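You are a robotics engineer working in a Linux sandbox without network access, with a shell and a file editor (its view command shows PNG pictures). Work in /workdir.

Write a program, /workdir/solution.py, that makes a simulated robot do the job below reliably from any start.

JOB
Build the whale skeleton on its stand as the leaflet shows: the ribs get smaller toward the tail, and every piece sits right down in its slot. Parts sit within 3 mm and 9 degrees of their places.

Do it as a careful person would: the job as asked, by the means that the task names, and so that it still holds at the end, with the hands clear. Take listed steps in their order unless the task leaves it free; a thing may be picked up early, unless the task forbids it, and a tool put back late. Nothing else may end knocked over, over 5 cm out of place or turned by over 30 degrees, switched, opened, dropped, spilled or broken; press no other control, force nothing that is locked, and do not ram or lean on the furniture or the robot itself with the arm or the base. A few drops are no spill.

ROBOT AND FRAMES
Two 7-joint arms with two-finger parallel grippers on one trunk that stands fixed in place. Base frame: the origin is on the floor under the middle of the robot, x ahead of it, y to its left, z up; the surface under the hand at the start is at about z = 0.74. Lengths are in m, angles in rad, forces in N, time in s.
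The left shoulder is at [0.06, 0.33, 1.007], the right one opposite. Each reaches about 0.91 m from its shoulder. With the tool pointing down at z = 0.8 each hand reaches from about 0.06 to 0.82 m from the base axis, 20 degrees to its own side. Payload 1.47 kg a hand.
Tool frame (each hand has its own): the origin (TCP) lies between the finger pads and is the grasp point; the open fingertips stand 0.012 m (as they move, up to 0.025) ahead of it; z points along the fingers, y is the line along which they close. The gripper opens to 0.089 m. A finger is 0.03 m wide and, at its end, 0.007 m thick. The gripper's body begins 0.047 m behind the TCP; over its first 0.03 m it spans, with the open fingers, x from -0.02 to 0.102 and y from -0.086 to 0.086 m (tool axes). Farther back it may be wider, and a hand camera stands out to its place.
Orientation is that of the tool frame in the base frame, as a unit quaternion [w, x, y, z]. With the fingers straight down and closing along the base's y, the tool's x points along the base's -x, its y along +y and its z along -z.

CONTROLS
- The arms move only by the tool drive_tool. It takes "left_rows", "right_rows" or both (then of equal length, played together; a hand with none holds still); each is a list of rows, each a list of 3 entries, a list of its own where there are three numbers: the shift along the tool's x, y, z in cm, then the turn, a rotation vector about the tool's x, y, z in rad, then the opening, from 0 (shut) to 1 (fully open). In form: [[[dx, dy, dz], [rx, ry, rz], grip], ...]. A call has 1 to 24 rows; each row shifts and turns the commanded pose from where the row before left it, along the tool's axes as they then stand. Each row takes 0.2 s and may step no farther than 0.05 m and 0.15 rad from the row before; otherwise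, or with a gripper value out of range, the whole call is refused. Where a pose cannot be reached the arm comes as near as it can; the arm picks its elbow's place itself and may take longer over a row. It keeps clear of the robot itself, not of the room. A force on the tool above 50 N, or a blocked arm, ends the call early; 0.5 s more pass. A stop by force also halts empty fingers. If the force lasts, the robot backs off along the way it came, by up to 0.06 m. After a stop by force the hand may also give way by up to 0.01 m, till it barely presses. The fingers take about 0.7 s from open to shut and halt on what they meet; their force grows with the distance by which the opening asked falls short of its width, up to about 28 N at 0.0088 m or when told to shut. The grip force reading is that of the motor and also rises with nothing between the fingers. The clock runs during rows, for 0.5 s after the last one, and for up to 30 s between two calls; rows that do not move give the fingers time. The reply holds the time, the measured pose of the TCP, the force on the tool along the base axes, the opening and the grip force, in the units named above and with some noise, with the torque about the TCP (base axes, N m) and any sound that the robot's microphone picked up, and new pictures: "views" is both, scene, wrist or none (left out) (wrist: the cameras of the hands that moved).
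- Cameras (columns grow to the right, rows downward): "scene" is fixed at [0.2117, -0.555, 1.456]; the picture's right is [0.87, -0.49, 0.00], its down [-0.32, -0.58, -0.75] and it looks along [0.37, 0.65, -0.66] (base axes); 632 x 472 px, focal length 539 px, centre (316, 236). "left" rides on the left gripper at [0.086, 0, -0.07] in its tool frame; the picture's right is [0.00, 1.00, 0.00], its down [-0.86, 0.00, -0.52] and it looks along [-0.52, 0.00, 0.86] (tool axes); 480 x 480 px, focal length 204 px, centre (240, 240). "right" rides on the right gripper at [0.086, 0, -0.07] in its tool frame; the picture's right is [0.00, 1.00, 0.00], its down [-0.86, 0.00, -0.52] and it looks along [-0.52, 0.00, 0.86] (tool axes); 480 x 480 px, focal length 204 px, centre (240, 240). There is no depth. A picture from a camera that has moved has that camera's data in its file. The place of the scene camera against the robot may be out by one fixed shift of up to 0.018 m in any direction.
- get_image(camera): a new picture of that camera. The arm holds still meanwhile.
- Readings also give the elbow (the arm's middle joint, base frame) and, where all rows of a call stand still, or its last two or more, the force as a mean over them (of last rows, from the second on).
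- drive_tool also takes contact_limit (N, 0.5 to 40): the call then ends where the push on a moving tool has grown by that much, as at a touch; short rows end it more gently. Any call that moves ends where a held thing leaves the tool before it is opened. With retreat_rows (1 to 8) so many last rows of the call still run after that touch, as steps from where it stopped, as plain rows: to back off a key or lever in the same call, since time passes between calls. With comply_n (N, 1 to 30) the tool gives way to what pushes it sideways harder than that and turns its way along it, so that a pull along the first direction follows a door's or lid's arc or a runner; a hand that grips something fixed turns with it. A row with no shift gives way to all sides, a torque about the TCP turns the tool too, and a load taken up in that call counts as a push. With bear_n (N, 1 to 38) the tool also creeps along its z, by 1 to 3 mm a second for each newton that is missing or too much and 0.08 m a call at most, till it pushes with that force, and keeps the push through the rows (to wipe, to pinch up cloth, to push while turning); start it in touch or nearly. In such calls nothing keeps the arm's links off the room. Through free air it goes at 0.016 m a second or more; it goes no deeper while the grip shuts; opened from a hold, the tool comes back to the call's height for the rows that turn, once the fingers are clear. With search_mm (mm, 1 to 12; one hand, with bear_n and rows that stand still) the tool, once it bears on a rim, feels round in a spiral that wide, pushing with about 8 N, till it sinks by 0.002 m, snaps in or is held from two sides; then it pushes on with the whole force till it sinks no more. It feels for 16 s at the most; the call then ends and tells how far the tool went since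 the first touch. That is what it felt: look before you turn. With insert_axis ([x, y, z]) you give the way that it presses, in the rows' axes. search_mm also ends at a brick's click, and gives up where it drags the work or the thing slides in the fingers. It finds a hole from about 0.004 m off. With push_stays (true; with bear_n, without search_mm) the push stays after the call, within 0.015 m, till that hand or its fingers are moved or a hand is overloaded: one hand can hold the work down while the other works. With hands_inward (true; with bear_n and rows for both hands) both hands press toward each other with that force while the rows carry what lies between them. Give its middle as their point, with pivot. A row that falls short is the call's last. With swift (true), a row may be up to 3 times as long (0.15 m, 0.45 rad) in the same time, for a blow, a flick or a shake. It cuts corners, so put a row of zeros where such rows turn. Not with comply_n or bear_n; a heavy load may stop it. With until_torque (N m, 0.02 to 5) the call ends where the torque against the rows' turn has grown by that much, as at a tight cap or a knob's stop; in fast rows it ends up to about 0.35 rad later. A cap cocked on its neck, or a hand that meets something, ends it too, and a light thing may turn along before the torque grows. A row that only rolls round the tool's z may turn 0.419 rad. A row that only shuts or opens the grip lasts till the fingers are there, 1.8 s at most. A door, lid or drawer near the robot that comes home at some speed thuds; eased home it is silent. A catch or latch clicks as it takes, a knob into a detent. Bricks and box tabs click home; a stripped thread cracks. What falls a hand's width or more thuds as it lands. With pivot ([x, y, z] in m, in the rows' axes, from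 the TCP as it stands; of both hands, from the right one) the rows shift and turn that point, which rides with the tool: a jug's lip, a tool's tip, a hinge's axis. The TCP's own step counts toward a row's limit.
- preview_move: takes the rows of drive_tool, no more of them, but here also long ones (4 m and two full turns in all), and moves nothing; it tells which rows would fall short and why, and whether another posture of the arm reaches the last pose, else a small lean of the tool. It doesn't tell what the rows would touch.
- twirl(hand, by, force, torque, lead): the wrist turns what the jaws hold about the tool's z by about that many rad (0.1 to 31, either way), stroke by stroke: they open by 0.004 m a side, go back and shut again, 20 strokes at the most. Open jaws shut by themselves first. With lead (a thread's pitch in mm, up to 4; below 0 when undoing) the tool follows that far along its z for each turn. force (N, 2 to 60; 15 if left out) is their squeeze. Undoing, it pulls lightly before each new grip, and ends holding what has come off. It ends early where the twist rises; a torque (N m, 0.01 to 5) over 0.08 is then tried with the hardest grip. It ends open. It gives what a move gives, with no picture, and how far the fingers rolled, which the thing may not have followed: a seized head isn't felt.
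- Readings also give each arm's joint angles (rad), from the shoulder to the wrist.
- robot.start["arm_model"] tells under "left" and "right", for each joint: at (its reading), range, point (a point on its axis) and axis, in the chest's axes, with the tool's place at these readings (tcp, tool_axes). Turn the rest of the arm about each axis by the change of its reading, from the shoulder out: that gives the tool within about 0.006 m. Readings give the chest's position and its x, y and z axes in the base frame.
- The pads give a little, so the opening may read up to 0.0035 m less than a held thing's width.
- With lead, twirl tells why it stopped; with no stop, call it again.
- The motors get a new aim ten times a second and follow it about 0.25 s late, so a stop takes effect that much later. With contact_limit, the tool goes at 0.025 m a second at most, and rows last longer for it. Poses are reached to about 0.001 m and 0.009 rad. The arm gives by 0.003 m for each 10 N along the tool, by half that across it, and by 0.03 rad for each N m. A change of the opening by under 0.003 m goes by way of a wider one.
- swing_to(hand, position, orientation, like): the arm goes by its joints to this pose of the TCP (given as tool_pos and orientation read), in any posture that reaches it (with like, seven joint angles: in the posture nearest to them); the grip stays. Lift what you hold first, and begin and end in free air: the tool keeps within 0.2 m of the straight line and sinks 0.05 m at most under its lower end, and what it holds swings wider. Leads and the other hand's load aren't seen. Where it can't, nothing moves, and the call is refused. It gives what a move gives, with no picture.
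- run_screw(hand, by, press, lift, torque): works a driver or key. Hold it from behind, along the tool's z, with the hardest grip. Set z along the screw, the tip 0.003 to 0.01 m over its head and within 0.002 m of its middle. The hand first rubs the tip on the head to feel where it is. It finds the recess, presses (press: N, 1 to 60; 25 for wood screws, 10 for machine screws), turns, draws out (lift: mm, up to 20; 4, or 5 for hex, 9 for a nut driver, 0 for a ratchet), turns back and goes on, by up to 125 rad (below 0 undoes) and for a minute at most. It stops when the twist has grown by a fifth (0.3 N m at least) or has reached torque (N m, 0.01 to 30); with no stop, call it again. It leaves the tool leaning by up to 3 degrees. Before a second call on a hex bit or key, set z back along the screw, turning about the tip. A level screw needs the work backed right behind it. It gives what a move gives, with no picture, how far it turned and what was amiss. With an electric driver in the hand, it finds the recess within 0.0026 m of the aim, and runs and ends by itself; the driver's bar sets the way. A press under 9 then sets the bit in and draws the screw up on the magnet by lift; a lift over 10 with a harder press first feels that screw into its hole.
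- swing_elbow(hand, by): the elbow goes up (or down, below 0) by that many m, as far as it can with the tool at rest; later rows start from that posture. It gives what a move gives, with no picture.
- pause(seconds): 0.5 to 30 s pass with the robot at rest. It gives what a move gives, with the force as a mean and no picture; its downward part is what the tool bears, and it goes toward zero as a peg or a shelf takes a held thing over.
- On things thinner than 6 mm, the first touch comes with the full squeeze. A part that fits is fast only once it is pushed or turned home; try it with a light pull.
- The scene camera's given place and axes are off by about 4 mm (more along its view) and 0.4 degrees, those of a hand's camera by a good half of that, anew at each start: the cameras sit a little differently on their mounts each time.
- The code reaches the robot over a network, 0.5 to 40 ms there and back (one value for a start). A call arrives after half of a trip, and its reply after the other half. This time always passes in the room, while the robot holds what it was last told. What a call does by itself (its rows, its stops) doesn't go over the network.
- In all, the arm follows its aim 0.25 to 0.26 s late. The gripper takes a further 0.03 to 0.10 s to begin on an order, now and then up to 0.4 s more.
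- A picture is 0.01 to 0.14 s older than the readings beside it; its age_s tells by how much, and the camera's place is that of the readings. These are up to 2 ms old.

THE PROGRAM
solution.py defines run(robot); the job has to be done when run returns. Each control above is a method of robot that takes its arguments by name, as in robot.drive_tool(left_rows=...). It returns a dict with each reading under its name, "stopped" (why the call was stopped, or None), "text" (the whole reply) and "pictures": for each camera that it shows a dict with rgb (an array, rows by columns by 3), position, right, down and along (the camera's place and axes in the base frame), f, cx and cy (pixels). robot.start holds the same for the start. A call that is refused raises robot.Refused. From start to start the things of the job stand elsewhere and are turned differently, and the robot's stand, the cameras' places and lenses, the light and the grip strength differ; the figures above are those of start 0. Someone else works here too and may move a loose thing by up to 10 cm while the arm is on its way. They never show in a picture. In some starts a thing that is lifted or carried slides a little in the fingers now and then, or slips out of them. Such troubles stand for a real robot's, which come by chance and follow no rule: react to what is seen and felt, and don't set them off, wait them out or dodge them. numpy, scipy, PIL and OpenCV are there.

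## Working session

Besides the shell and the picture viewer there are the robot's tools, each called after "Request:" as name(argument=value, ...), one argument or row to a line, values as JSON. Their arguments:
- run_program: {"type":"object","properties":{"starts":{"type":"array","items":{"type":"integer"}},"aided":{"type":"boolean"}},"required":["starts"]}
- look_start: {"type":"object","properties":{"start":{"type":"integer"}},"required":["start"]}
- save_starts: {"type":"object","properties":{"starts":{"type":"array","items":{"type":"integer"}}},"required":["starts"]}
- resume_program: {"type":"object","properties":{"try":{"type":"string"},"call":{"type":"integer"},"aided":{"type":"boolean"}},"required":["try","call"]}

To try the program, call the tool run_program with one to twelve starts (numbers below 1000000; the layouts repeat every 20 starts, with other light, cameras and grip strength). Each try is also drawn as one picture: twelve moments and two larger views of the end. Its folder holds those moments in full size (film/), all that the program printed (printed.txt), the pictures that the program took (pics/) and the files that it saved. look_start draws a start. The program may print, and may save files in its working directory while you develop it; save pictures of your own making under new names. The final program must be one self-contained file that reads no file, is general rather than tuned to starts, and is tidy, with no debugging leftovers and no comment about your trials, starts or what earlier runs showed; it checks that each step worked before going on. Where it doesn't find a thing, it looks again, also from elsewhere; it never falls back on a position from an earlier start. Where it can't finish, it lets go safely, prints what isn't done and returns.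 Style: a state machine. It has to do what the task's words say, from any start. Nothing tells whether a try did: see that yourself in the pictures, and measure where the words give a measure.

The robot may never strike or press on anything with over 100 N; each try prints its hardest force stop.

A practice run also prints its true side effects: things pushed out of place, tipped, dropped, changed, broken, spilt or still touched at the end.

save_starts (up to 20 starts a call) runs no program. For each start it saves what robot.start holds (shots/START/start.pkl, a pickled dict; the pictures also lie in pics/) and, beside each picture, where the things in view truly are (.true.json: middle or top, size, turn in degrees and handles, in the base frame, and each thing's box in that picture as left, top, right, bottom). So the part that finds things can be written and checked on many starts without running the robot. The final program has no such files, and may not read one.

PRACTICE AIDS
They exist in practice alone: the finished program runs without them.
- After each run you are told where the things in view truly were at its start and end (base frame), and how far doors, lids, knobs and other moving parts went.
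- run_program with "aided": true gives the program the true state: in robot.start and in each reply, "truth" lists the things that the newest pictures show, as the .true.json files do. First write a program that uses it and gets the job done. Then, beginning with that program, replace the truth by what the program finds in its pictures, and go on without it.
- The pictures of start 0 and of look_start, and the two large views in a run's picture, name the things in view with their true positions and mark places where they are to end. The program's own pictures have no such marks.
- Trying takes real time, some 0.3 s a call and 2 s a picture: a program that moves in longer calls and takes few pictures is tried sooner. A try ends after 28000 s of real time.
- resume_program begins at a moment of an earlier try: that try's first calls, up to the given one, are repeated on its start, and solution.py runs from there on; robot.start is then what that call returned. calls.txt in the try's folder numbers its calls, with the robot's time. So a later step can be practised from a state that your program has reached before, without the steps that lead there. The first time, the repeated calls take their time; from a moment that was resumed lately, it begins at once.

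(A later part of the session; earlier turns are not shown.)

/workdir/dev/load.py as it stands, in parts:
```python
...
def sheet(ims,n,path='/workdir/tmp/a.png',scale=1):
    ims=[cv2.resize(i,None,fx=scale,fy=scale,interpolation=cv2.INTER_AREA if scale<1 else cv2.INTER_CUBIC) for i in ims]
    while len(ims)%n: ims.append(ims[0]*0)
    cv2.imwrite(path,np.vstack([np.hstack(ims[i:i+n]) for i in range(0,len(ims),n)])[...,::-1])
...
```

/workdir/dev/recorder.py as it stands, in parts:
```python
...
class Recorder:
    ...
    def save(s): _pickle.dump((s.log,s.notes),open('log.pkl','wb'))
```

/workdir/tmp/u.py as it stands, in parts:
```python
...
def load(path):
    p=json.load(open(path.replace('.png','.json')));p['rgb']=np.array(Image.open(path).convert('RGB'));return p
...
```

Request:
run_program(
  starts=[53,54,55,56,57,58,59,60,61,62],
)

```text
start 53: the program ran to its end; ended at 1152 s after 709 calls; force stops 0; side effects: none; picture: runs/034_start53/film.png
truly, at the start (base frame, m): stand leg middle [0.54, 0.22, 0.807], turned -90.0 degrees; stand leg middle [0.54, 0.145, 0.807], turned -90.0 degrees; whale spine middle [0.6, 0.065, 0.771], turned -90.0 degrees; flipper piece middle [0.54, -0.03, 0.787], turned -90.0 degrees; large rib middle [0.34, 0.4, 0.797], turned -90.0 degrees; large rib middle [0.42, 0.31, 0.797], turned -90.0 degrees; large rib middle [0.5, 0.4, 0.797], turned -90.0 degrees; medium rib middle [0.42, 0.405, 0.789], turned -90.0 degrees; medium rib middle [0.5, 0.305, 0.789], turned -90.0 degrees; small rib middle [0.34, 0.305, 0.781], turned -90.0 degrees; small rib middle [0.58, 0.36, 0.781], turned -90.0 degrees; wide tail bone middle [0.33, 0.21, 0.772], turned -90.0 degrees; wide tail bone middle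 [0.33, 0.06, 0.772], turned -90.0 degrees; wide tail bone middle [0.33, -0.015, 0.772], turned -90.0 degrees; narrow tail bone middle [0.33, 0.135, 0.768], turned -90.0 degrees; narrow tail bone middle [0.33, -0.085, 0.768], turned -90.0 degrees
truly, at the end (base frame, m): stand leg middle [0.435, -0.003, 0.817], turned 180.0 degrees; stand leg middle [0.435, 0.123, 0.817], turned 180.0 degrees; whale spine middle [0.435, 0.065, 0.861], turned -90.0 degrees; flipper piece middle [0.435, 0.15, 0.854], turned 0.0 degrees; large rib middle [0.435, 0.096, 0.854], turned 180.0 degrees; large rib middle [0.435, 0.114, 0.853], turned 0.0 degrees; large rib middle [0.435, 0.132, 0.851], turned -180.0 degrees; medium rib middle [0.435, 0.078, 0.863], turned -180.0 degrees; medium rib middle [0.435, 0.06, 0.864], turned 0.0 degrees; small rib middle [0.435, 0.024, 0.87], turned 0.0 degrees; small rib middle [0.435, 0.042, 0.871], turned 0.0 degrees; wide tail bone middle [0.435, -0.012, 0.878], turned 0.0 degrees; wide tail bone middle [0.435, 0.006, 0.88], turned -180.0 degrees; wide tail bone middle [0.435, -0.03, 0.875], turned -180.0 degrees; narrow tail bone middle [0.435, -0.048, 0.868], turned 0.0 degrees; narrow tail bone middle [0.435, -0.066, 0.864], turned 1.0 degrees
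flipper piece in notch 1, carry: the piece left the fingers
flipper piece in notch 1, lay_aside: the piece is laid aside for a better grasp
The whale is built.

start 54: the program ran to its end; ended at 896 s after 581 calls; force stops 0; side effects: none; picture: runs/034_start54/film.png
truly, at the start (base frame, m): stand leg middle [0.59, 0.17, 0.807], turned -90.0 degrees; stand leg middle [0.59, 0.095, 0.807], turned -90.0 degrees; whale spine middle [0.65, 0.015, 0.771], turned -90.0 degrees; flipper piece middle [0.59, -0.08, 0.787], turned -90.0 degrees; large rib middle [0.39, 0.35, 0.797], turned -90.0 degrees; large rib middle [0.47, 0.26, 0.797], turned -90.0 degrees; large rib middle [0.55, 0.35, 0.797], turned -90.0 degrees; medium rib middle [0.47, 0.355, 0.789], turned -90.0 degrees; medium rib middle [0.55, 0.255, 0.789], turned -90.0 degrees; small rib middle [0.39, 0.255, 0.781], turned -90.0 degrees; small rib middle [0.63, 0.31, 0.781], turned -90.0 degrees; wide tail bone middle [0.38, 0.16, 0.772], turned -90.0 degrees; wide tail bone middle [0.38, 0.01, 0.772], turned -90.0 degrees; wide tail bone middle [0.38, -0.065, 0.772], turned -90.0 degrees; narrow tail bone middle [0.38, 0.085, 0.768], turned -90.0 degrees; narrow tail bone middle [0.38, -0.135, 0.768], turned -90.0 degrees
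truly, at the end (base frame, m): stand leg middle [0.485, -0.053, 0.817], turned 180.0 degrees; stand leg middle [0.485, 0.073, 0.817], turned -180.0 degrees; whale spine middle [0.485, 0.015, 0.861], turned -90.0 degrees; flipper piece middle [0.485, 0.1, 0.854], turned 0.0 degrees; large rib middle [0.485, 0.064, 0.853], turned 0.0 degrees; large rib middle [0.485, 0.046, 0.854], turned 0.0 degrees; large rib middle [0.485, 0.082, 0.851], turned 180.0 degrees; medium rib middle [0.485, 0.028, 0.863], turned 0.0 degrees; medium rib middle [0.485, 0.01, 0.864], turned 0.0 degrees; small rib middle [0.485, -0.008, 0.871], turned 0.0 degrees; small rib middle [0.485, -0.026, 0.87], turned 0.0 degrees; wide tail bone middle [0.485, -0.044, 0.88], turned 0.0 degrees; wide tail bone middle [0.485, -0.062, 0.878], turned -180.0 degrees; wide tail bone middle [0.485, -0.08, 0.875], turned -180.0 degrees; narrow tail bone middle [0.485, -0.116, 0.864], turned 180.0 degrees; narrow tail bone middle [0.485, -0.098, 0.868], turned -180.0 degrees
The whale is built.

start 55: the program ran to its end; ended at 1101 s after 672 calls; force stops 0; side effects: none; picture: runs/034_start55/film.png
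truly, at the start (base frame, m): stand leg middle [0.59, 0.22, 0.807], turned -90.0 degrees; stand leg middle [0.59, 0.145, 0.807], turned -90.0 degrees; whale spine middle [0.65, 0.065, 0.771], turned -90.0 degrees; flipper piece middle [0.59, -0.03, 0.787], turned -90.0 degrees; large rib middle [0.39, 0.4, 0.797], turned -90.0 degrees; large rib middle [0.47, 0.31, 0.797], turned -90.0 degrees; large rib middle [0.55, 0.4, 0.797], turned -90.0 degrees; medium rib middle [0.47, 0.405, 0.789], turned -90.0 degrees; medium rib middle [0.55, 0.305, 0.789], turned -90.0 degrees; small rib middle [0.39, 0.305, 0.781], turned -90.0 degrees; small rib middle [0.63, 0.36, 0.781], turned -90.0 degrees; wide tail bone middle [0.38, 0.21, 0.772], turned -90.0 degrees; wide tail bone middle [0.38, 0.06, 0.772], turned -90.0 degrees; wide tail bone middle [0.38, -0.015, 0.772], turned -90.0 degrees; narrow tail bone middle [0.38, 0.135, 0.768], turned -90.0 degrees; narrow tail bone middle [0.38, -0.085, 0.768], turned -90.0 degrees
truly, at the end (base frame, m): stand leg middle [0.485, -0.003, 0.817], turned -180.0 degrees; stand leg middle [0.485, 0.123, 0.817], turned 180.0 degrees; whale spine middle [0.485, 0.065, 0.861], turned -90.0 degrees; flipper piece middle [0.485, 0.151, 0.854], turned 0.0 degrees; large rib middle [0.485, 0.114, 0.853], turned -180.0 degrees; large rib middle [0.485, 0.097, 0.854], turned 0.0 degrees; large rib middle [0.485, 0.132, 0.851], turned -180.0 degrees; medium rib middle [0.485, 0.078, 0.863], turned -180.0 degrees; medium rib middle [0.485, 0.06, 0.864], turned 1.0 degrees; small rib middle [0.485, 0.024, 0.87], turned 0.0 degrees; small rib middle [0.485, 0.043, 0.871], turned 0.0 degrees; wide tail bone middle [0.485, -0.012, 0.878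], turned 0.0 degrees; wide tail bone middle [0.485, 0.006, 0.88], turned -180.0 degrees; wide tail bone middle [0.485, -0.029, 0.875], turned -180.0 degrees; narrow tail bone middle [0.486, -0.047, 0.868], turned 0.0 degrees; narrow tail bone middle [0.486, -0.066, 0.864], turned 0.0 degrees
fluke, seek: a piece is still missing
fluke, seek: a piece is still missing
The whale is built.

start 56: the program ran to its end; ended at 921 s after 579 calls; force stops 0; side effects: none; picture: runs/034_start56/film.png
truly, at the start (base frame, m): stand leg middle [0.64, 0.12, 0.807], turned -90.0 degrees; stand leg middle [0.64, 0.045, 0.807], turned -90.0 degrees; whale spine middle [0.7, -0.035, 0.771], turned -90.0 degrees; flipper piece middle [0.64, -0.13, 0.787], turned -90.0 degrees; large rib middle [0.44, 0.3, 0.797], turned -90.0 degrees; large rib middle [0.52, 0.21, 0.797], turned -90.0 degrees; large rib middle [0.6, 0.3, 0.797], turned -90.0 degrees; medium rib middle [0.52, 0.305, 0.789], turned -90.0 degrees; medium rib middle [0.6, 0.205, 0.789], turned -90.0 degrees; small rib middle [0.44, 0.205, 0.781], turned -90.0 degrees; small rib middle [0.68, 0.26, 0.781], turned -90.0 degrees; wide tail bone middle [0.43, 0.11, 0.772], turned -90.0 degrees; wide tail bone middle [0.43, -0.04, 0.772], turned -90.0 degrees; wide tail bone middle [0.43, -0.115, 0.772], turned -90.0 degrees; narrow tail bone middle [0.43, 0.035, 0.768], turned -90.0 degrees; narrow tail bone middle [0.43, -0.185, 0.768], turned -90.0 degrees
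truly, at the end (base frame, m): stand leg middle [0.535, -0.103, 0.817], turned 180.0 degrees; stand leg middle [0.535, 0.023, 0.817], turned 180.0 degrees; whale spine middle [0.535, -0.035, 0.861], turned -90.0 degrees; flipper piece middle [0.534, 0.05, 0.854], turned 180.0 degrees; large rib middle [0.534, 0.014, 0.853], turned 0.0 degrees; large rib middle [0.535, -0.004, 0.854], turned 0.0 degrees; large rib middle [0.535, 0.032, 0.851], turned -180.0 degrees; medium rib middle [0.535, -0.04, 0.864], turned 0.0 degrees; medium rib middle [0.535, -0.022, 0.863], turned 0.0 degrees; small rib middle [0.535, -0.058, 0.871], turned 0.0 degrees; small rib middle [0.535, -0.076, 0.87], turned 0.0 degrees; wide tail bone middle [0.535, -0.093, 0.88], turned 0.0 degrees; wide tail bone middle [0.535, -0.13, 0.875], turned -180.0 degrees; wide tail bone middle [0.535, -0.111, 0.878], turned 180.0 degrees; narrow tail bone middle [0.536, -0.165, 0.864], turned 180.0 degrees; narrow tail bone middle [0.536, -0.148, 0.868], turned -180.0 degrees
small rib in notch 7, insert: the piece does not go in
The whale is built.

start 57: the program ran to its end; ended at 1173 s after 726 calls; force stops 0; side effects: none; picture: runs/034_start57/film.png
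truly, at the start (base frame, m): stand leg middle [0.54, 0.22, 0.807], turned -90.0 degrees; stand leg middle [0.54, 0.145, 0.807], turned -90.0 degrees; whale spine middle [0.6, 0.065, 0.771], turned -90.0 degrees; flipper piece middle [0.54, -0.03, 0.787], turned -90.0 degrees; large rib middle [0.34, 0.4, 0.797], turned -90.0 degrees; large rib middle [0.42, 0.31, 0.797], turned -90.0 degrees; large rib middle [0.5, 0.4, 0.797], turned -90.0 degrees; medium rib middle [0.42, 0.405, 0.789], turned -90.0 degrees; medium rib middle [0.5, 0.305, 0.789], turned -90.0 degrees; small rib middle [0.34, 0.305, 0.781], turned -90.0 degrees; small rib middle [0.58, 0.36, 0.781], turned -90.0 degrees; wide tail bone middle [0.33, 0.21, 0.772], turned -90.0 degrees; wide tail bone middle [0.33, 0.06, 0.772], turned -90.0 degrees; wide tail bone middle [0.33, -0.015, 0.772], turned -90.0 degrees; narrow tail bone middle [0.33, 0.135, 0.768], turned -90.0 degrees; narrow tail bone middle [0.33, -0.085, 0.768], turned -90.0 degrees
truly, at the end (base frame, m): stand leg middle [0.435, -0.003, 0.817], turned 180.0 degrees; stand leg middle [0.435, 0.123, 0.817], turned -180.0 degrees; whale spine middle [0.435, 0.065, 0.861], turned -90.0 degrees; flipper piece middle [0.435, 0.15, 0.854], turned 0.0 degrees; large rib middle [0.435, 0.114, 0.853], turned -180.0 degrees; large rib middle [0.436, 0.132, 0.851], turned -180.0 degrees; large rib middle [0.435, 0.096, 0.854], turned 0.0 degrees; medium rib middle [0.435, 0.078, 0.863], turned 180.0 degrees; medium rib middle [0.435, 0.06, 0.864], turned 0.0 degrees; small rib middle [0.435, 0.024, 0.87], turned 0.0 degrees; small rib middle [0.435, 0.042, 0.871], turned 0.0 degrees; wide tail bone middle [0.435, -0.012, 0.878],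 turned 0.0 degrees; wide tail bone middle [0.435, 0.006, 0.88], turned -180.0 degrees; wide tail bone middle [0.435, -0.03, 0.875], turned 180.0 degrees; narrow tail bone middle [0.435, -0.048, 0.868], turned 0.0 degrees; narrow tail bone middle [0.435, -0.066, 0.864], turned 0.0 degrees
spine, insert: the piece does not go in
large rib in notch 2, carry: the piece left the fingers
large rib in notch 4, lay_aside: the piece is laid aside for a better grasp
The whale is built.

start 58: the program ran to its end; ended at 1059 s after 661 calls; force stops 0; side effects: none; picture: runs/034_start58/film.png
truly, at the start (base frame, m): stand leg middle [0.64, 0.12, 0.807], turned -90.0 degrees; stand leg middle [0.64, 0.045, 0.807], turned -90.0 degrees; whale spine middle [0.7, -0.035, 0.771], turned -90.0 degrees; flipper piece middle [0.64, -0.13, 0.787], turned -90.0 degrees; large rib middle [0.44, 0.3, 0.797], turned -90.0 degrees; large rib middle [0.52, 0.21, 0.797], turned -90.0 degrees; large rib middle [0.6, 0.3, 0.797], turned -90.0 degrees; medium rib middle [0.52, 0.305, 0.789], turned -90.0 degrees; medium rib middle [0.6, 0.205, 0.789], turned -90.0 degrees; small rib middle [0.44, 0.205, 0.781], turned -90.0 degrees; small rib middle [0.68, 0.26, 0.781], turned -90.0 degrees; wide tail bone middle [0.43, 0.11, 0.772], turned -90.0 degrees; wide tail bone middle [0.43, -0.04, 0.772], turned -90.0 degrees; wide tail bone middle [0.43, -0.115, 0.772], turned -90.0 degrees; narrow tail bone middle [0.43, 0.035, 0.768], turned -90.0 degrees; narrow tail bone middle [0.43, -0.185, 0.768], turned -90.0 degrees
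truly, at the end (base frame, m): stand leg middle [0.535, -0.103, 0.817], turned -180.0 degrees; stand leg middle [0.535, 0.023, 0.817], turned 180.0 degrees; whale spine middle [0.535, -0.035, 0.861], turned -90.0 degrees; flipper piece middle [0.535, 0.05, 0.854], turned -180.0 degrees; large rib middle [0.535, 0.015, 0.853], turned 0.0 degrees; large rib middle [0.535, -0.004, 0.854], turned 0.0 degrees; large rib middle [0.535, 0.032, 0.851], turned -180.0 degrees; medium rib middle [0.535, -0.04, 0.864], turned 0.0 degrees; medium rib middle [0.535, -0.022, 0.863], turned 0.0 degrees; small rib middle [0.535, -0.075, 0.87], turned 0.0 degrees; small rib middle [0.535, -0.058, 0.871], turned 0.0 degrees; wide tail bone middle [0.535, -0.094, 0.88], turned 0.0 degrees; wide tail bone middle [0.535, -0.112, 0.878], turned -180.0 degrees; wide tail bone middle [0.535, -0.13, 0.875], turned 180.0 degrees; narrow tail bone middle [0.535, -0.147, 0.868], turned 180.0 degrees; narrow tail bone middle [0.535, -0.166, 0.864], turned -179.0 degrees
narrow tail bone in notch 13, carry: the piece left the fingers
narrow tail bone in notch 13, grip: the fingers did not get the piece
The whale is built.

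start 59: the program ran to its end; ended at 1363 s after 849 calls; force stops 0; side effects: none; picture: runs/034_start59/film.png
truly, at the start (base frame, m): stand leg middle [0.54, 0.07, 0.807], turned -90.0 degrees; stand leg middle [0.54, -0.005, 0.807], turned -90.0 degrees; whale spine middle [0.6, -0.085, 0.771], turned -90.0 degrees; flipper piece middle [0.54, -0.18, 0.787], turned -90.0 degrees; large rib middle [0.34, 0.25, 0.797], turned -90.0 degrees; large rib middle [0.42, 0.16, 0.797], turned -90.0 degrees; large rib middle [0.5, 0.25, 0.797], turned -90.0 degrees; medium rib middle [0.42, 0.255, 0.789], turned -90.0 degrees; medium rib middle [0.5, 0.155, 0.789], turned -90.0 degrees; small rib middle [0.34, 0.155, 0.781], turned -90.0 degrees; small rib middle [0.58, 0.21, 0.781], turned -90.0 degrees; wide tail bone middle [0.33, 0.06, 0.772], turned -90.0 degrees; wide tail bone middle [0.33, -0.09, 0.772], turned -90.0 degrees; wide tail bone middle [0.33, -0.165, 0.772], turned -90.0 degrees; narrow tail bone middle [0.33, -0.015, 0.768], turned -90.0 degrees; narrow tail bone middle [0.33, -0.235, 0.768], turned -90.0 degrees
truly, at the end (base frame, m): stand leg middle [0.435, -0.153, 0.817], turned -180.0 degrees; whale spine middle [0.435, -0.085, 0.861], turned -90.0 degrees; small rib middle [0.435, -0.126, 0.87], turned 180.0 degrees; wide tail bone middle [0.434, -0.18, 0.875], turned 180.0 degrees; wide tail bone middle [0.435, -0.162, 0.878], turned 180.0 degrees; wide tail bone middle [0.435, -0.144, 0.88], turned 180.0 degrees; narrow tail bone middle [0.434, -0.198, 0.868], turned 180.0 degrees; narrow tail bone middle [0.434, -0.216, 0.864], turned 180.0 degrees; tail fin middle [0.434, -0.259, 0.855], turned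 -90.0 degrees; teal shorts middle [0.513, 0.705, 0.758], its own corners (two of the hem, then the upper outer ends) [[0.458, 0.714, 0.741], [0.554, 0.721, 0.741], [0.628, 0.714, 0.742], [0.558, 0.679, 0.741]], the middle of its top edge [0.632, 0.653, 0.746], 41% lying open
large rib in notch 4, carry: the piece left the fingers
large rib in notch 4, lay_aside: the piece is laid aside for a better grasp
large rib in notch 4, lay_aside: the piece is laid aside for a better grasp
small rib in notch 8, carry: the piece left the fingers
jaw, carry: the piece left the fingers
The whale is built.

start 60: the program ran to its end; ended at 941 s after 572 calls; force stops 0; side effects: none; picture: runs/034_start60/film.png
truly, at the start (base frame, m): stand leg middle [0.59, 0.27, 0.807], turned -90.0 degrees; stand leg middle [0.59, 0.195, 0.807], turned -90.0 degrees; whale spine middle [0.65, 0.115, 0.771], turned -90.0 degrees; flipper piece middle [0.59, 0.02, 0.787], turned -90.0 degrees; large rib middle [0.39, 0.45, 0.797], turned -90.0 degrees; large rib middle [0.47, 0.36, 0.797], turned -90.0 degrees; large rib middle [0.55, 0.45, 0.797], turned -90.0 degrees; medium rib middle [0.47, 0.455, 0.789], turned -90.0 degrees; medium rib middle [0.55, 0.355, 0.789], turned -90.0 degrees; small rib middle [0.39, 0.355, 0.781], turned -90.0 degrees; small rib middle [0.63, 0.41, 0.781], turned -90.0 degrees; wide tail bone middle [0.38, 0.26, 0.772], turned -90.0 degrees; wide tail bone middle [0.38, 0.11, 0.772], turned -90.0 degrees; wide tail bone middle [0.38, 0.035, 0.772], turned -90.0 degrees; narrow tail bone middle [0.38, 0.185, 0.768], turned -90.0 degrees; narrow tail bone middle [0.38, -0.035, 0.768], turned -90.0 degrees
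truly, at the end (base frame, m): stand leg middle [0.485, 0.047, 0.817], turned -180.0 degrees; stand leg middle [0.485, 0.173, 0.817], turned 180.0 degrees; whale spine middle [0.485, 0.115, 0.861], turned -90.0 degrees; flipper piece middle [0.485, 0.2, 0.854], turned 0.0 degrees; large rib middle [0.485, 0.146, 0.854], turned -180.0 degrees; large rib middle [0.485, 0.182, 0.851], turned -180.0 degrees; large rib middle [0.485, 0.164, 0.853], turned -180.0 degrees; medium rib middle [0.485, 0.128, 0.863], turned -180.0 degrees; medium rib middle [0.486, 0.11, 0.864], turned 0.0 degrees; small rib middle [0.485, 0.074, 0.87], turned 0.0 degrees; small rib middle [0.486, 0.092, 0.871], turned -180.0 degrees; wide tail bone middle [0.485, 0.056, 0.88], turned 0.0 degrees; wide tail bone middle [0.486, 0.038, 0.878], turned -180.0 degrees; wide tail bone middle [0.485, 0.02, 0.875], turned -180.0 degrees; narrow tail bone middle [0.486, 0.002, 0.868], turned 0.0 degrees; narrow tail bone middle [0.486, -0.016, 0.864], turned 0.0 degrees
The whale is built.

start 61: the program ran to its end; ended at 925 s after 584 calls; force stops 0; side effects: none; picture: runs/034_start61/film.png
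truly, at the start (base frame, m): stand leg middle [0.54, 0.12, 0.807], turned -90.0 degrees; stand leg middle [0.54, 0.045, 0.807], turned -90.0 degrees; whale spine middle [0.6, -0.035, 0.771], turned -90.0 degrees; flipper piece middle [0.54, -0.13, 0.787], turned -90.0 degrees; large rib middle [0.34, 0.3, 0.797], turned -90.0 degrees; large rib middle [0.42, 0.21, 0.797], turned -90.0 degrees; large rib middle [0.5, 0.3, 0.797], turned -90.0 degrees; medium rib middle [0.42, 0.305, 0.789], turned -90.0 degrees; medium rib middle [0.5, 0.205, 0.789], turned -90.0 degrees; small rib middle [0.34, 0.205, 0.781], turned -90.0 degrees; small rib middle [0.58, 0.26, 0.781], turned -90.0 degrees; wide tail bone middle [0.33, 0.11, 0.772], turned -90.0 degrees; wide tail bone middle [0.33, -0.04, 0.772], turned -90.0 degrees; wide tail bone middle [0.33, -0.115, 0.772], turned -90.0 degrees; narrow tail bone middle [0.33, 0.035, 0.768], turned -90.0 degrees; narrow tail bone middle [0.33, -0.185, 0.768], turned -90.0 degrees
truly, at the end (base frame, m): stand leg middle [0.435, -0.103, 0.817], turned -180.0 degrees; stand leg middle [0.435, 0.023, 0.817], turned 180.0 degrees; whale spine middle [0.435, -0.035, 0.861], turned -90.0 degrees; flipper piece middle [0.435, 0.05, 0.854], turned -180.0 degrees; large rib middle [0.435, -0.004, 0.854], turned 0.0 degrees; large rib middle [0.435, 0.014, 0.853], turned 0.0 degrees; large rib middle [0.435, 0.032, 0.851], turned 180.0 degrees; medium rib middle [0.435, -0.039, 0.864], turned 0.0 degrees; medium rib middle [0.435, -0.022, 0.863], turned 0.0 degrees; small rib middle [0.435, -0.075, 0.87], turned 0.0 degrees; small rib middle [0.435, -0.058, 0.871], turned 0.0 degrees; wide tail bone middle [0.435, -0.13, 0.875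], turned 0.0 degrees; wide tail bone middle [0.435, -0.094, 0.88], turned 180.0 degrees; wide tail bone middle [0.435, -0.112, 0.878], turned 180.0 degrees; narrow tail bone middle [0.435, -0.148, 0.868], turned -180.0 degrees; narrow tail bone middle [0.435, -0.165, 0.864], turned 180.0 degrees
The whale is built.

start 62: the program ran to its end; ended at 1590 s after 1045 calls; force stops 0; side effects: none; picture: runs/034_start62/film.png
truly, at the start (base frame, m): stand leg middle [0.59, 0.12, 0.807], turned -90.0 degrees; stand leg middle [0.59, 0.045, 0.807], turned -90.0 degrees; whale spine middle [0.65, -0.035, 0.771], turned -90.0 degrees; flipper piece middle [0.59, -0.13, 0.787], turned -90.0 degrees; large rib middle [0.39, 0.3, 0.797], turned -90.0 degrees; large rib middle [0.47, 0.21, 0.797], turned -90.0 degrees; large rib middle [0.55, 0.3, 0.797], turned -90.0 degrees; medium rib middle [0.47, 0.305, 0.789], turned -90.0 degrees; medium rib middle [0.55, 0.205, 0.789], turned -90.0 degrees; small rib middle [0.39, 0.205, 0.781], turned -90.0 degrees; small rib middle [0.63, 0.26, 0.781], turned -90.0 degrees; wide tail bone middle [0.38, 0.11, 0.772], turned -90.0 degrees; wide tail bone middle [0.38, -0.04, 0.772], turned -90.0 degrees; wide tail bone middle [0.38, -0.115, 0.772], turned -90.0 degrees; narrow tail bone middle [0.38, 0.035, 0.768], turned -90.0 degrees; narrow tail bone middle [0.38, -0.185, 0.768], turned -90.0 degrees
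truly, at the end (base frame, m): stand leg middle [0.485, -0.103, 0.817], turned 180.0 degrees; stand leg middle [0.485, 0.023, 0.817], turned -180.0 degrees; whale spine middle [0.485, -0.035, 0.861], turned -90.0 degrees; flipper piece middle [0.486, 0.05, 0.854], turned 0.0 degrees; large rib middle [0.486, -0.004, 0.854], turned 0.0 degrees; large rib middle [0.485, 0.014, 0.853], turned 0.0 degrees; large rib middle [0.485, 0.032, 0.851], turned -180.0 degrees; medium rib middle [0.485, -0.04, 0.864], turned 0.0 degrees; medium rib middle [0.485, -0.022, 0.863], turned 0.0 degrees; small rib middle [0.485, -0.076, 0.87], turned 0.0 degrees; small rib middle [0.485, -0.058, 0.871], turned 0.0 degrees; wide tail bone middle [0.485, -0.112, 0.878], turned 0.0 degrees; wide tail bone middle [0.485, -0.094, 0.88], turned 180.0 degrees; wide tail bone middle [0.485, -0.13, 0.875], turned 180.0 degrees; narrow tail bone middle [0.485, -0.148, 0.868], turned 180.0 degrees; narrow tail bone middle [0.485, -0.166, 0.864], turned -180.0 degrees
flipper piece in notch 1, carry: the piece left the fingers
flipper piece in notch 1, lay_aside: the piece is laid aside for a better grasp
flipper piece in notch 1, lay_aside: the piece is laid aside for a better grasp
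fluke, insert: the piece does not go in
fluke, insert: the piece does not go in
fluke, insert: the piece does not go in
fluke, insert: the piece does not go in
fluke, insert: the piece does not go in
fluke, insert: the piece does not go in
The whale is built.
```

```bash
cd /workdir; cmp solution.py tmp/final_b.py && echo same; ls runs/034_start59 runs/034_start59/film; ls runs/034_start59/pics | tail -10; python3 -c "
from PIL import Image
print(Image.open('runs/034_start59/film.png').size)"; cat runs/034_start59/pics/$(ls runs/034_start59/pics | grep json | tail -1) | head -30
```

```text
same
runs/034_start59:
calls.txt
film
film.png
pics
printed.txt
solution.py

runs/034_start59/film:
00_0s.png
01_41s.png
02_77s.png
03_172s.png
04_241s.png
05_339s.png
06_466s.png
07_648s.png
08_843s.png
09_1038s.png
10_1215s.png
11_1363s.png
887_right.json
887_right.png
891_right.json
891_right.png
895_right.json
895_right.png
899_right.json
899_right.png
903_right.json
903_right.png
(1280, 1000)
{"position": [0.5431, 0.0596, 1.0204], "right": [0.2629, -0.9648, -0.003], "down": [-0.6674, -0.1841, 0.7217], "along": [-0.6968, -0.1877, -0.6923], "f": 204.4, "cx": 240.0, "cy": 240.0, "age_s": 0.031}
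```

View /workdir/runs/034_start59/film.png

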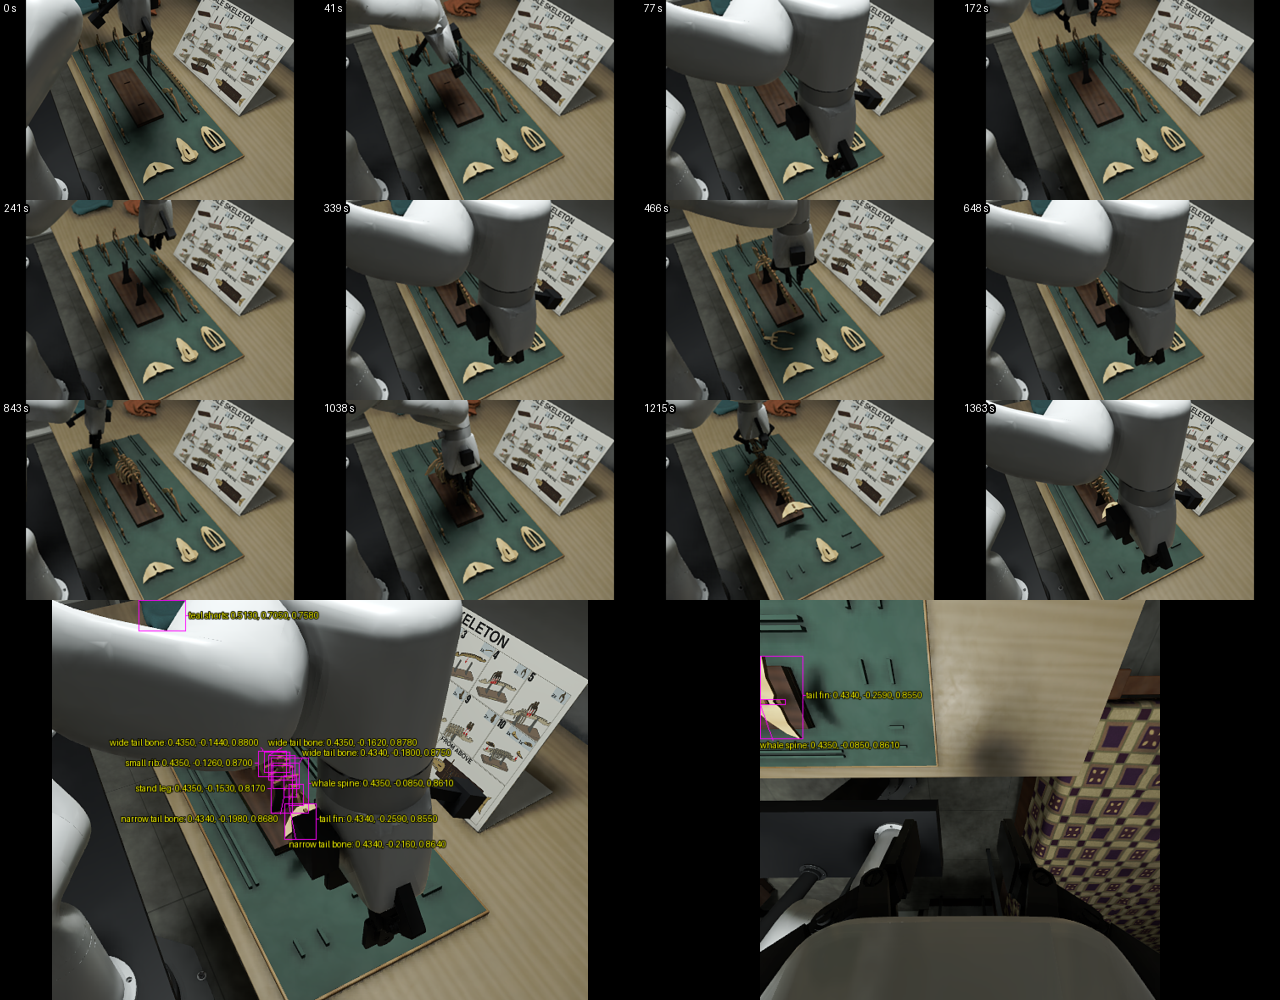

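```bash
cd /workdir; cat > tmp/p3.py <<'E'
import glob, json, numpy as np
from PIL import Image, ImageDraw
spine={53:(.435,.065),54:(.485,.015),55:(.485,.065),56:(.535,-.035),57:(.435,.065),58:(.535,-.035),59:(.435,-.085),60:(.485,.115),61:(.435,-.035),62:(.485,-.035)}
def crop(f,p,r,size):
    c=json.load(open(f[:-4]+'.json')); d=np.array(p)-c['position']; z=d@c['along']
    u=c['cx']+c['f']*(d@c['right'])/z; v=c['cy']+c['f']*(d@c['down'])/z; h=c['f']*r/z
    im=Image.open(f).convert('RGB').crop((int(u-h),int(v-h),int(u+h),int(v+h))).resize((size,size),Image.LANCZOS)
    a=np.asarray(im)/255.; return Image.fromarray((255*a**0.7).astype('uint8'))
for name,starts in (('a',range(53,58)),('b',range(58,63))):
    S=300; sheet=Image.new('RGB',(5*S,5*S))
    for r,s in enumerate(starts):
        fs=sorted(glob.glob(f'runs/034_start{s}/pics/*.png'),key=lambda f:int(f.split('/')[-1].split('_')[0]))[-8:]
        x,y=spine[s]
        for k,(i,dy,rad) in enumerate(((0,-.13,.085),(3,0,.2),(5,.14,.085),(6,.14,.085),(7,.14,.085))):
            im=crop(fs[i],(x,y+dy,.855),rad,S); ImageDraw.Draw(im).text((4,4),f'{s} {fs[i].split("/")[-1]}',fill='yellow')
            sheet.paste(im,(k*S,r*S))
    sheet.save(f'tmp/end_{name}.png')
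E
python3 tmp/p3.py
```

```text
(no output)
```

View /workdir/tmp/end_a.png

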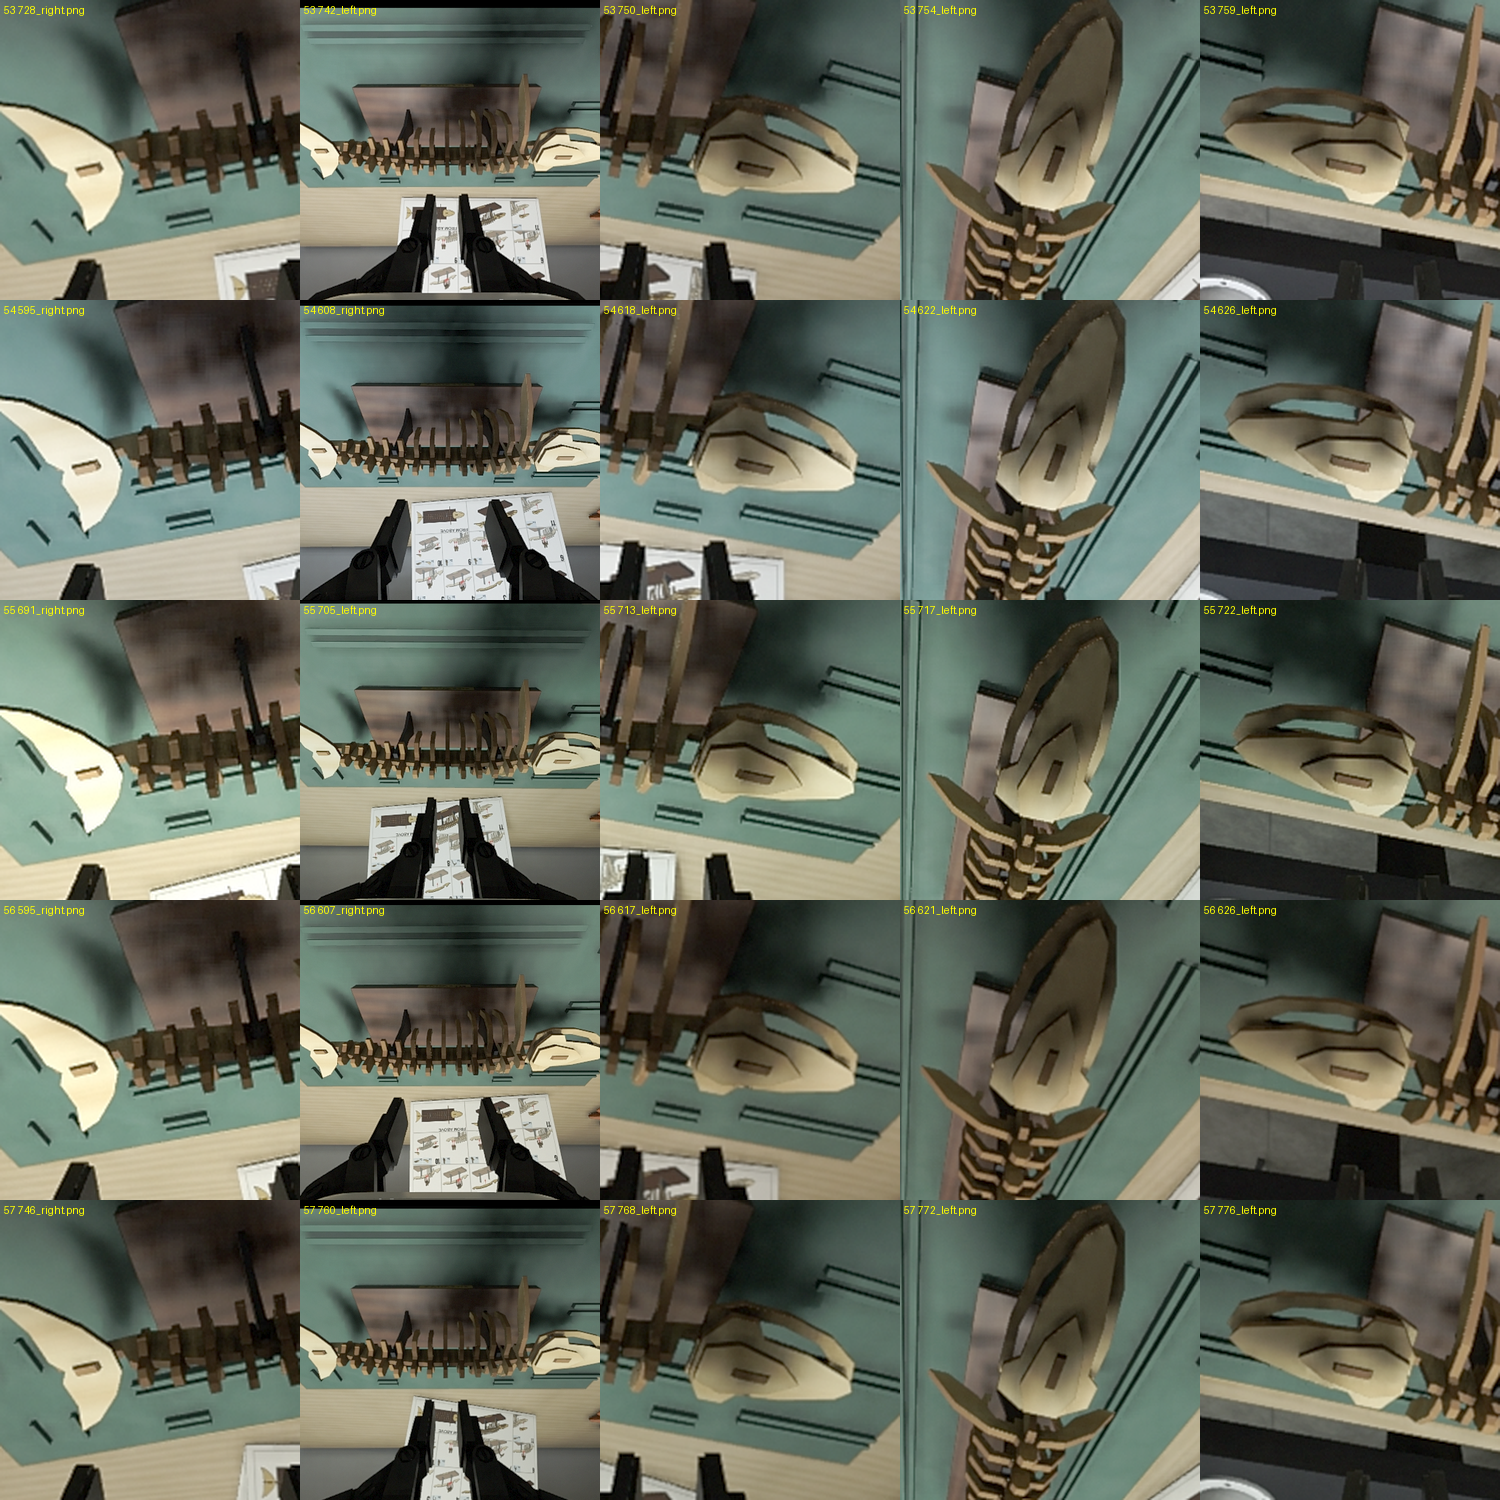

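View /workdir/tmp/end_b.png

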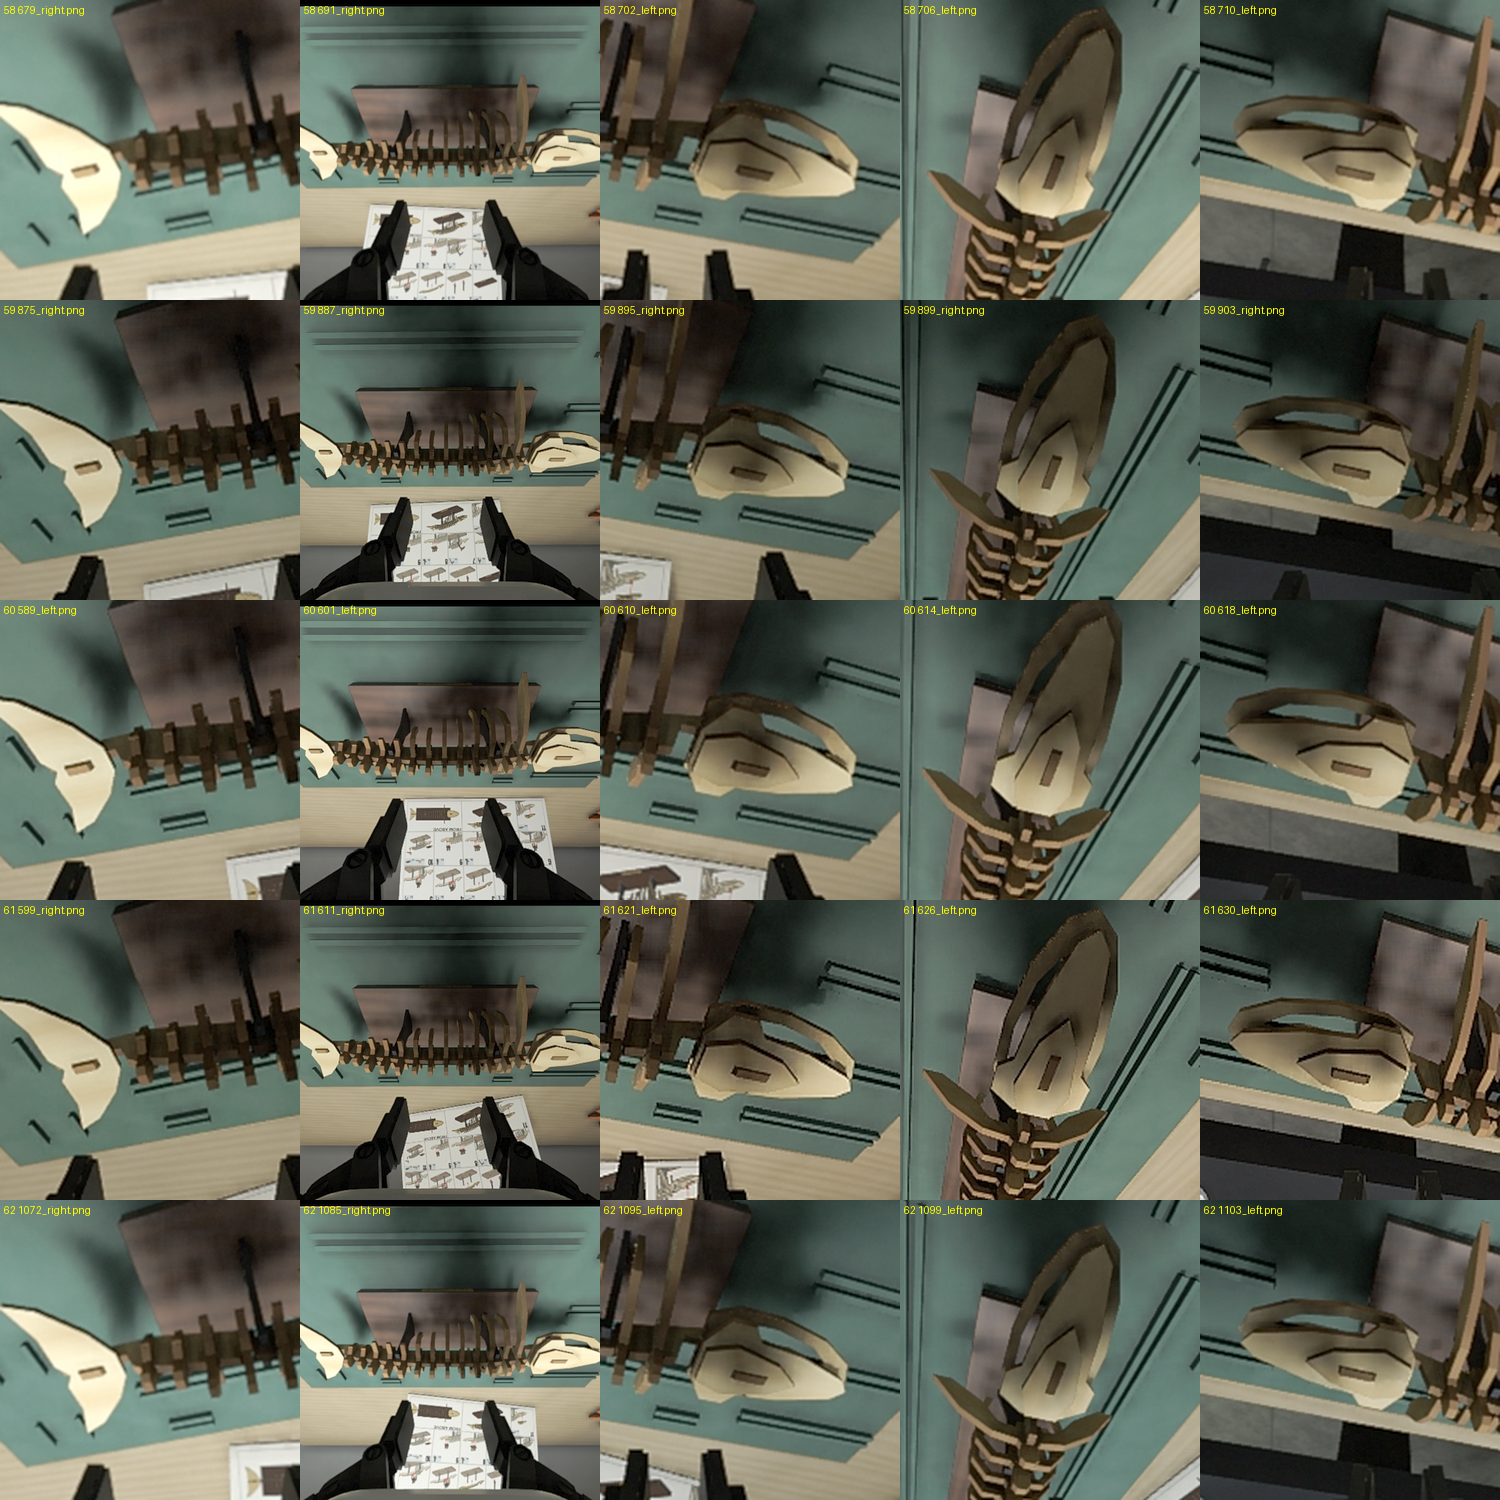

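```bash
cd /workdir; cmp solution.py runs/034_start62/solution.py && echo identical; grep -nE "open\(|truth|pickle|imwrite|\.save\(|np\.load" solution.py; grep -nE "^(import|from) " solution.py; tail -5 solution.py; cat runs/034_start*/printed.txt | sed 's/.*: //' | sort | uniq -c
```

```text
identical
2087:        def lower_and_open():
5:import collections
6:import contextlib
7:import copy
8:import functools
9:import itertools
11:import cv2
12:import numpy as np
13:from scipy import ndimage
14:from scipy.spatial import cKDTree
15:from scipy.spatial.transform import Rotation
        return 'end'


def run(robot):
    Builder(robot).run()
     10 The whale is built.
      2 a piece is still missing
      1 the fingers did not get the piece
      8 the piece does not go in
      6 the piece is laid aside for a better grasp
      7 the piece left the fingers
```

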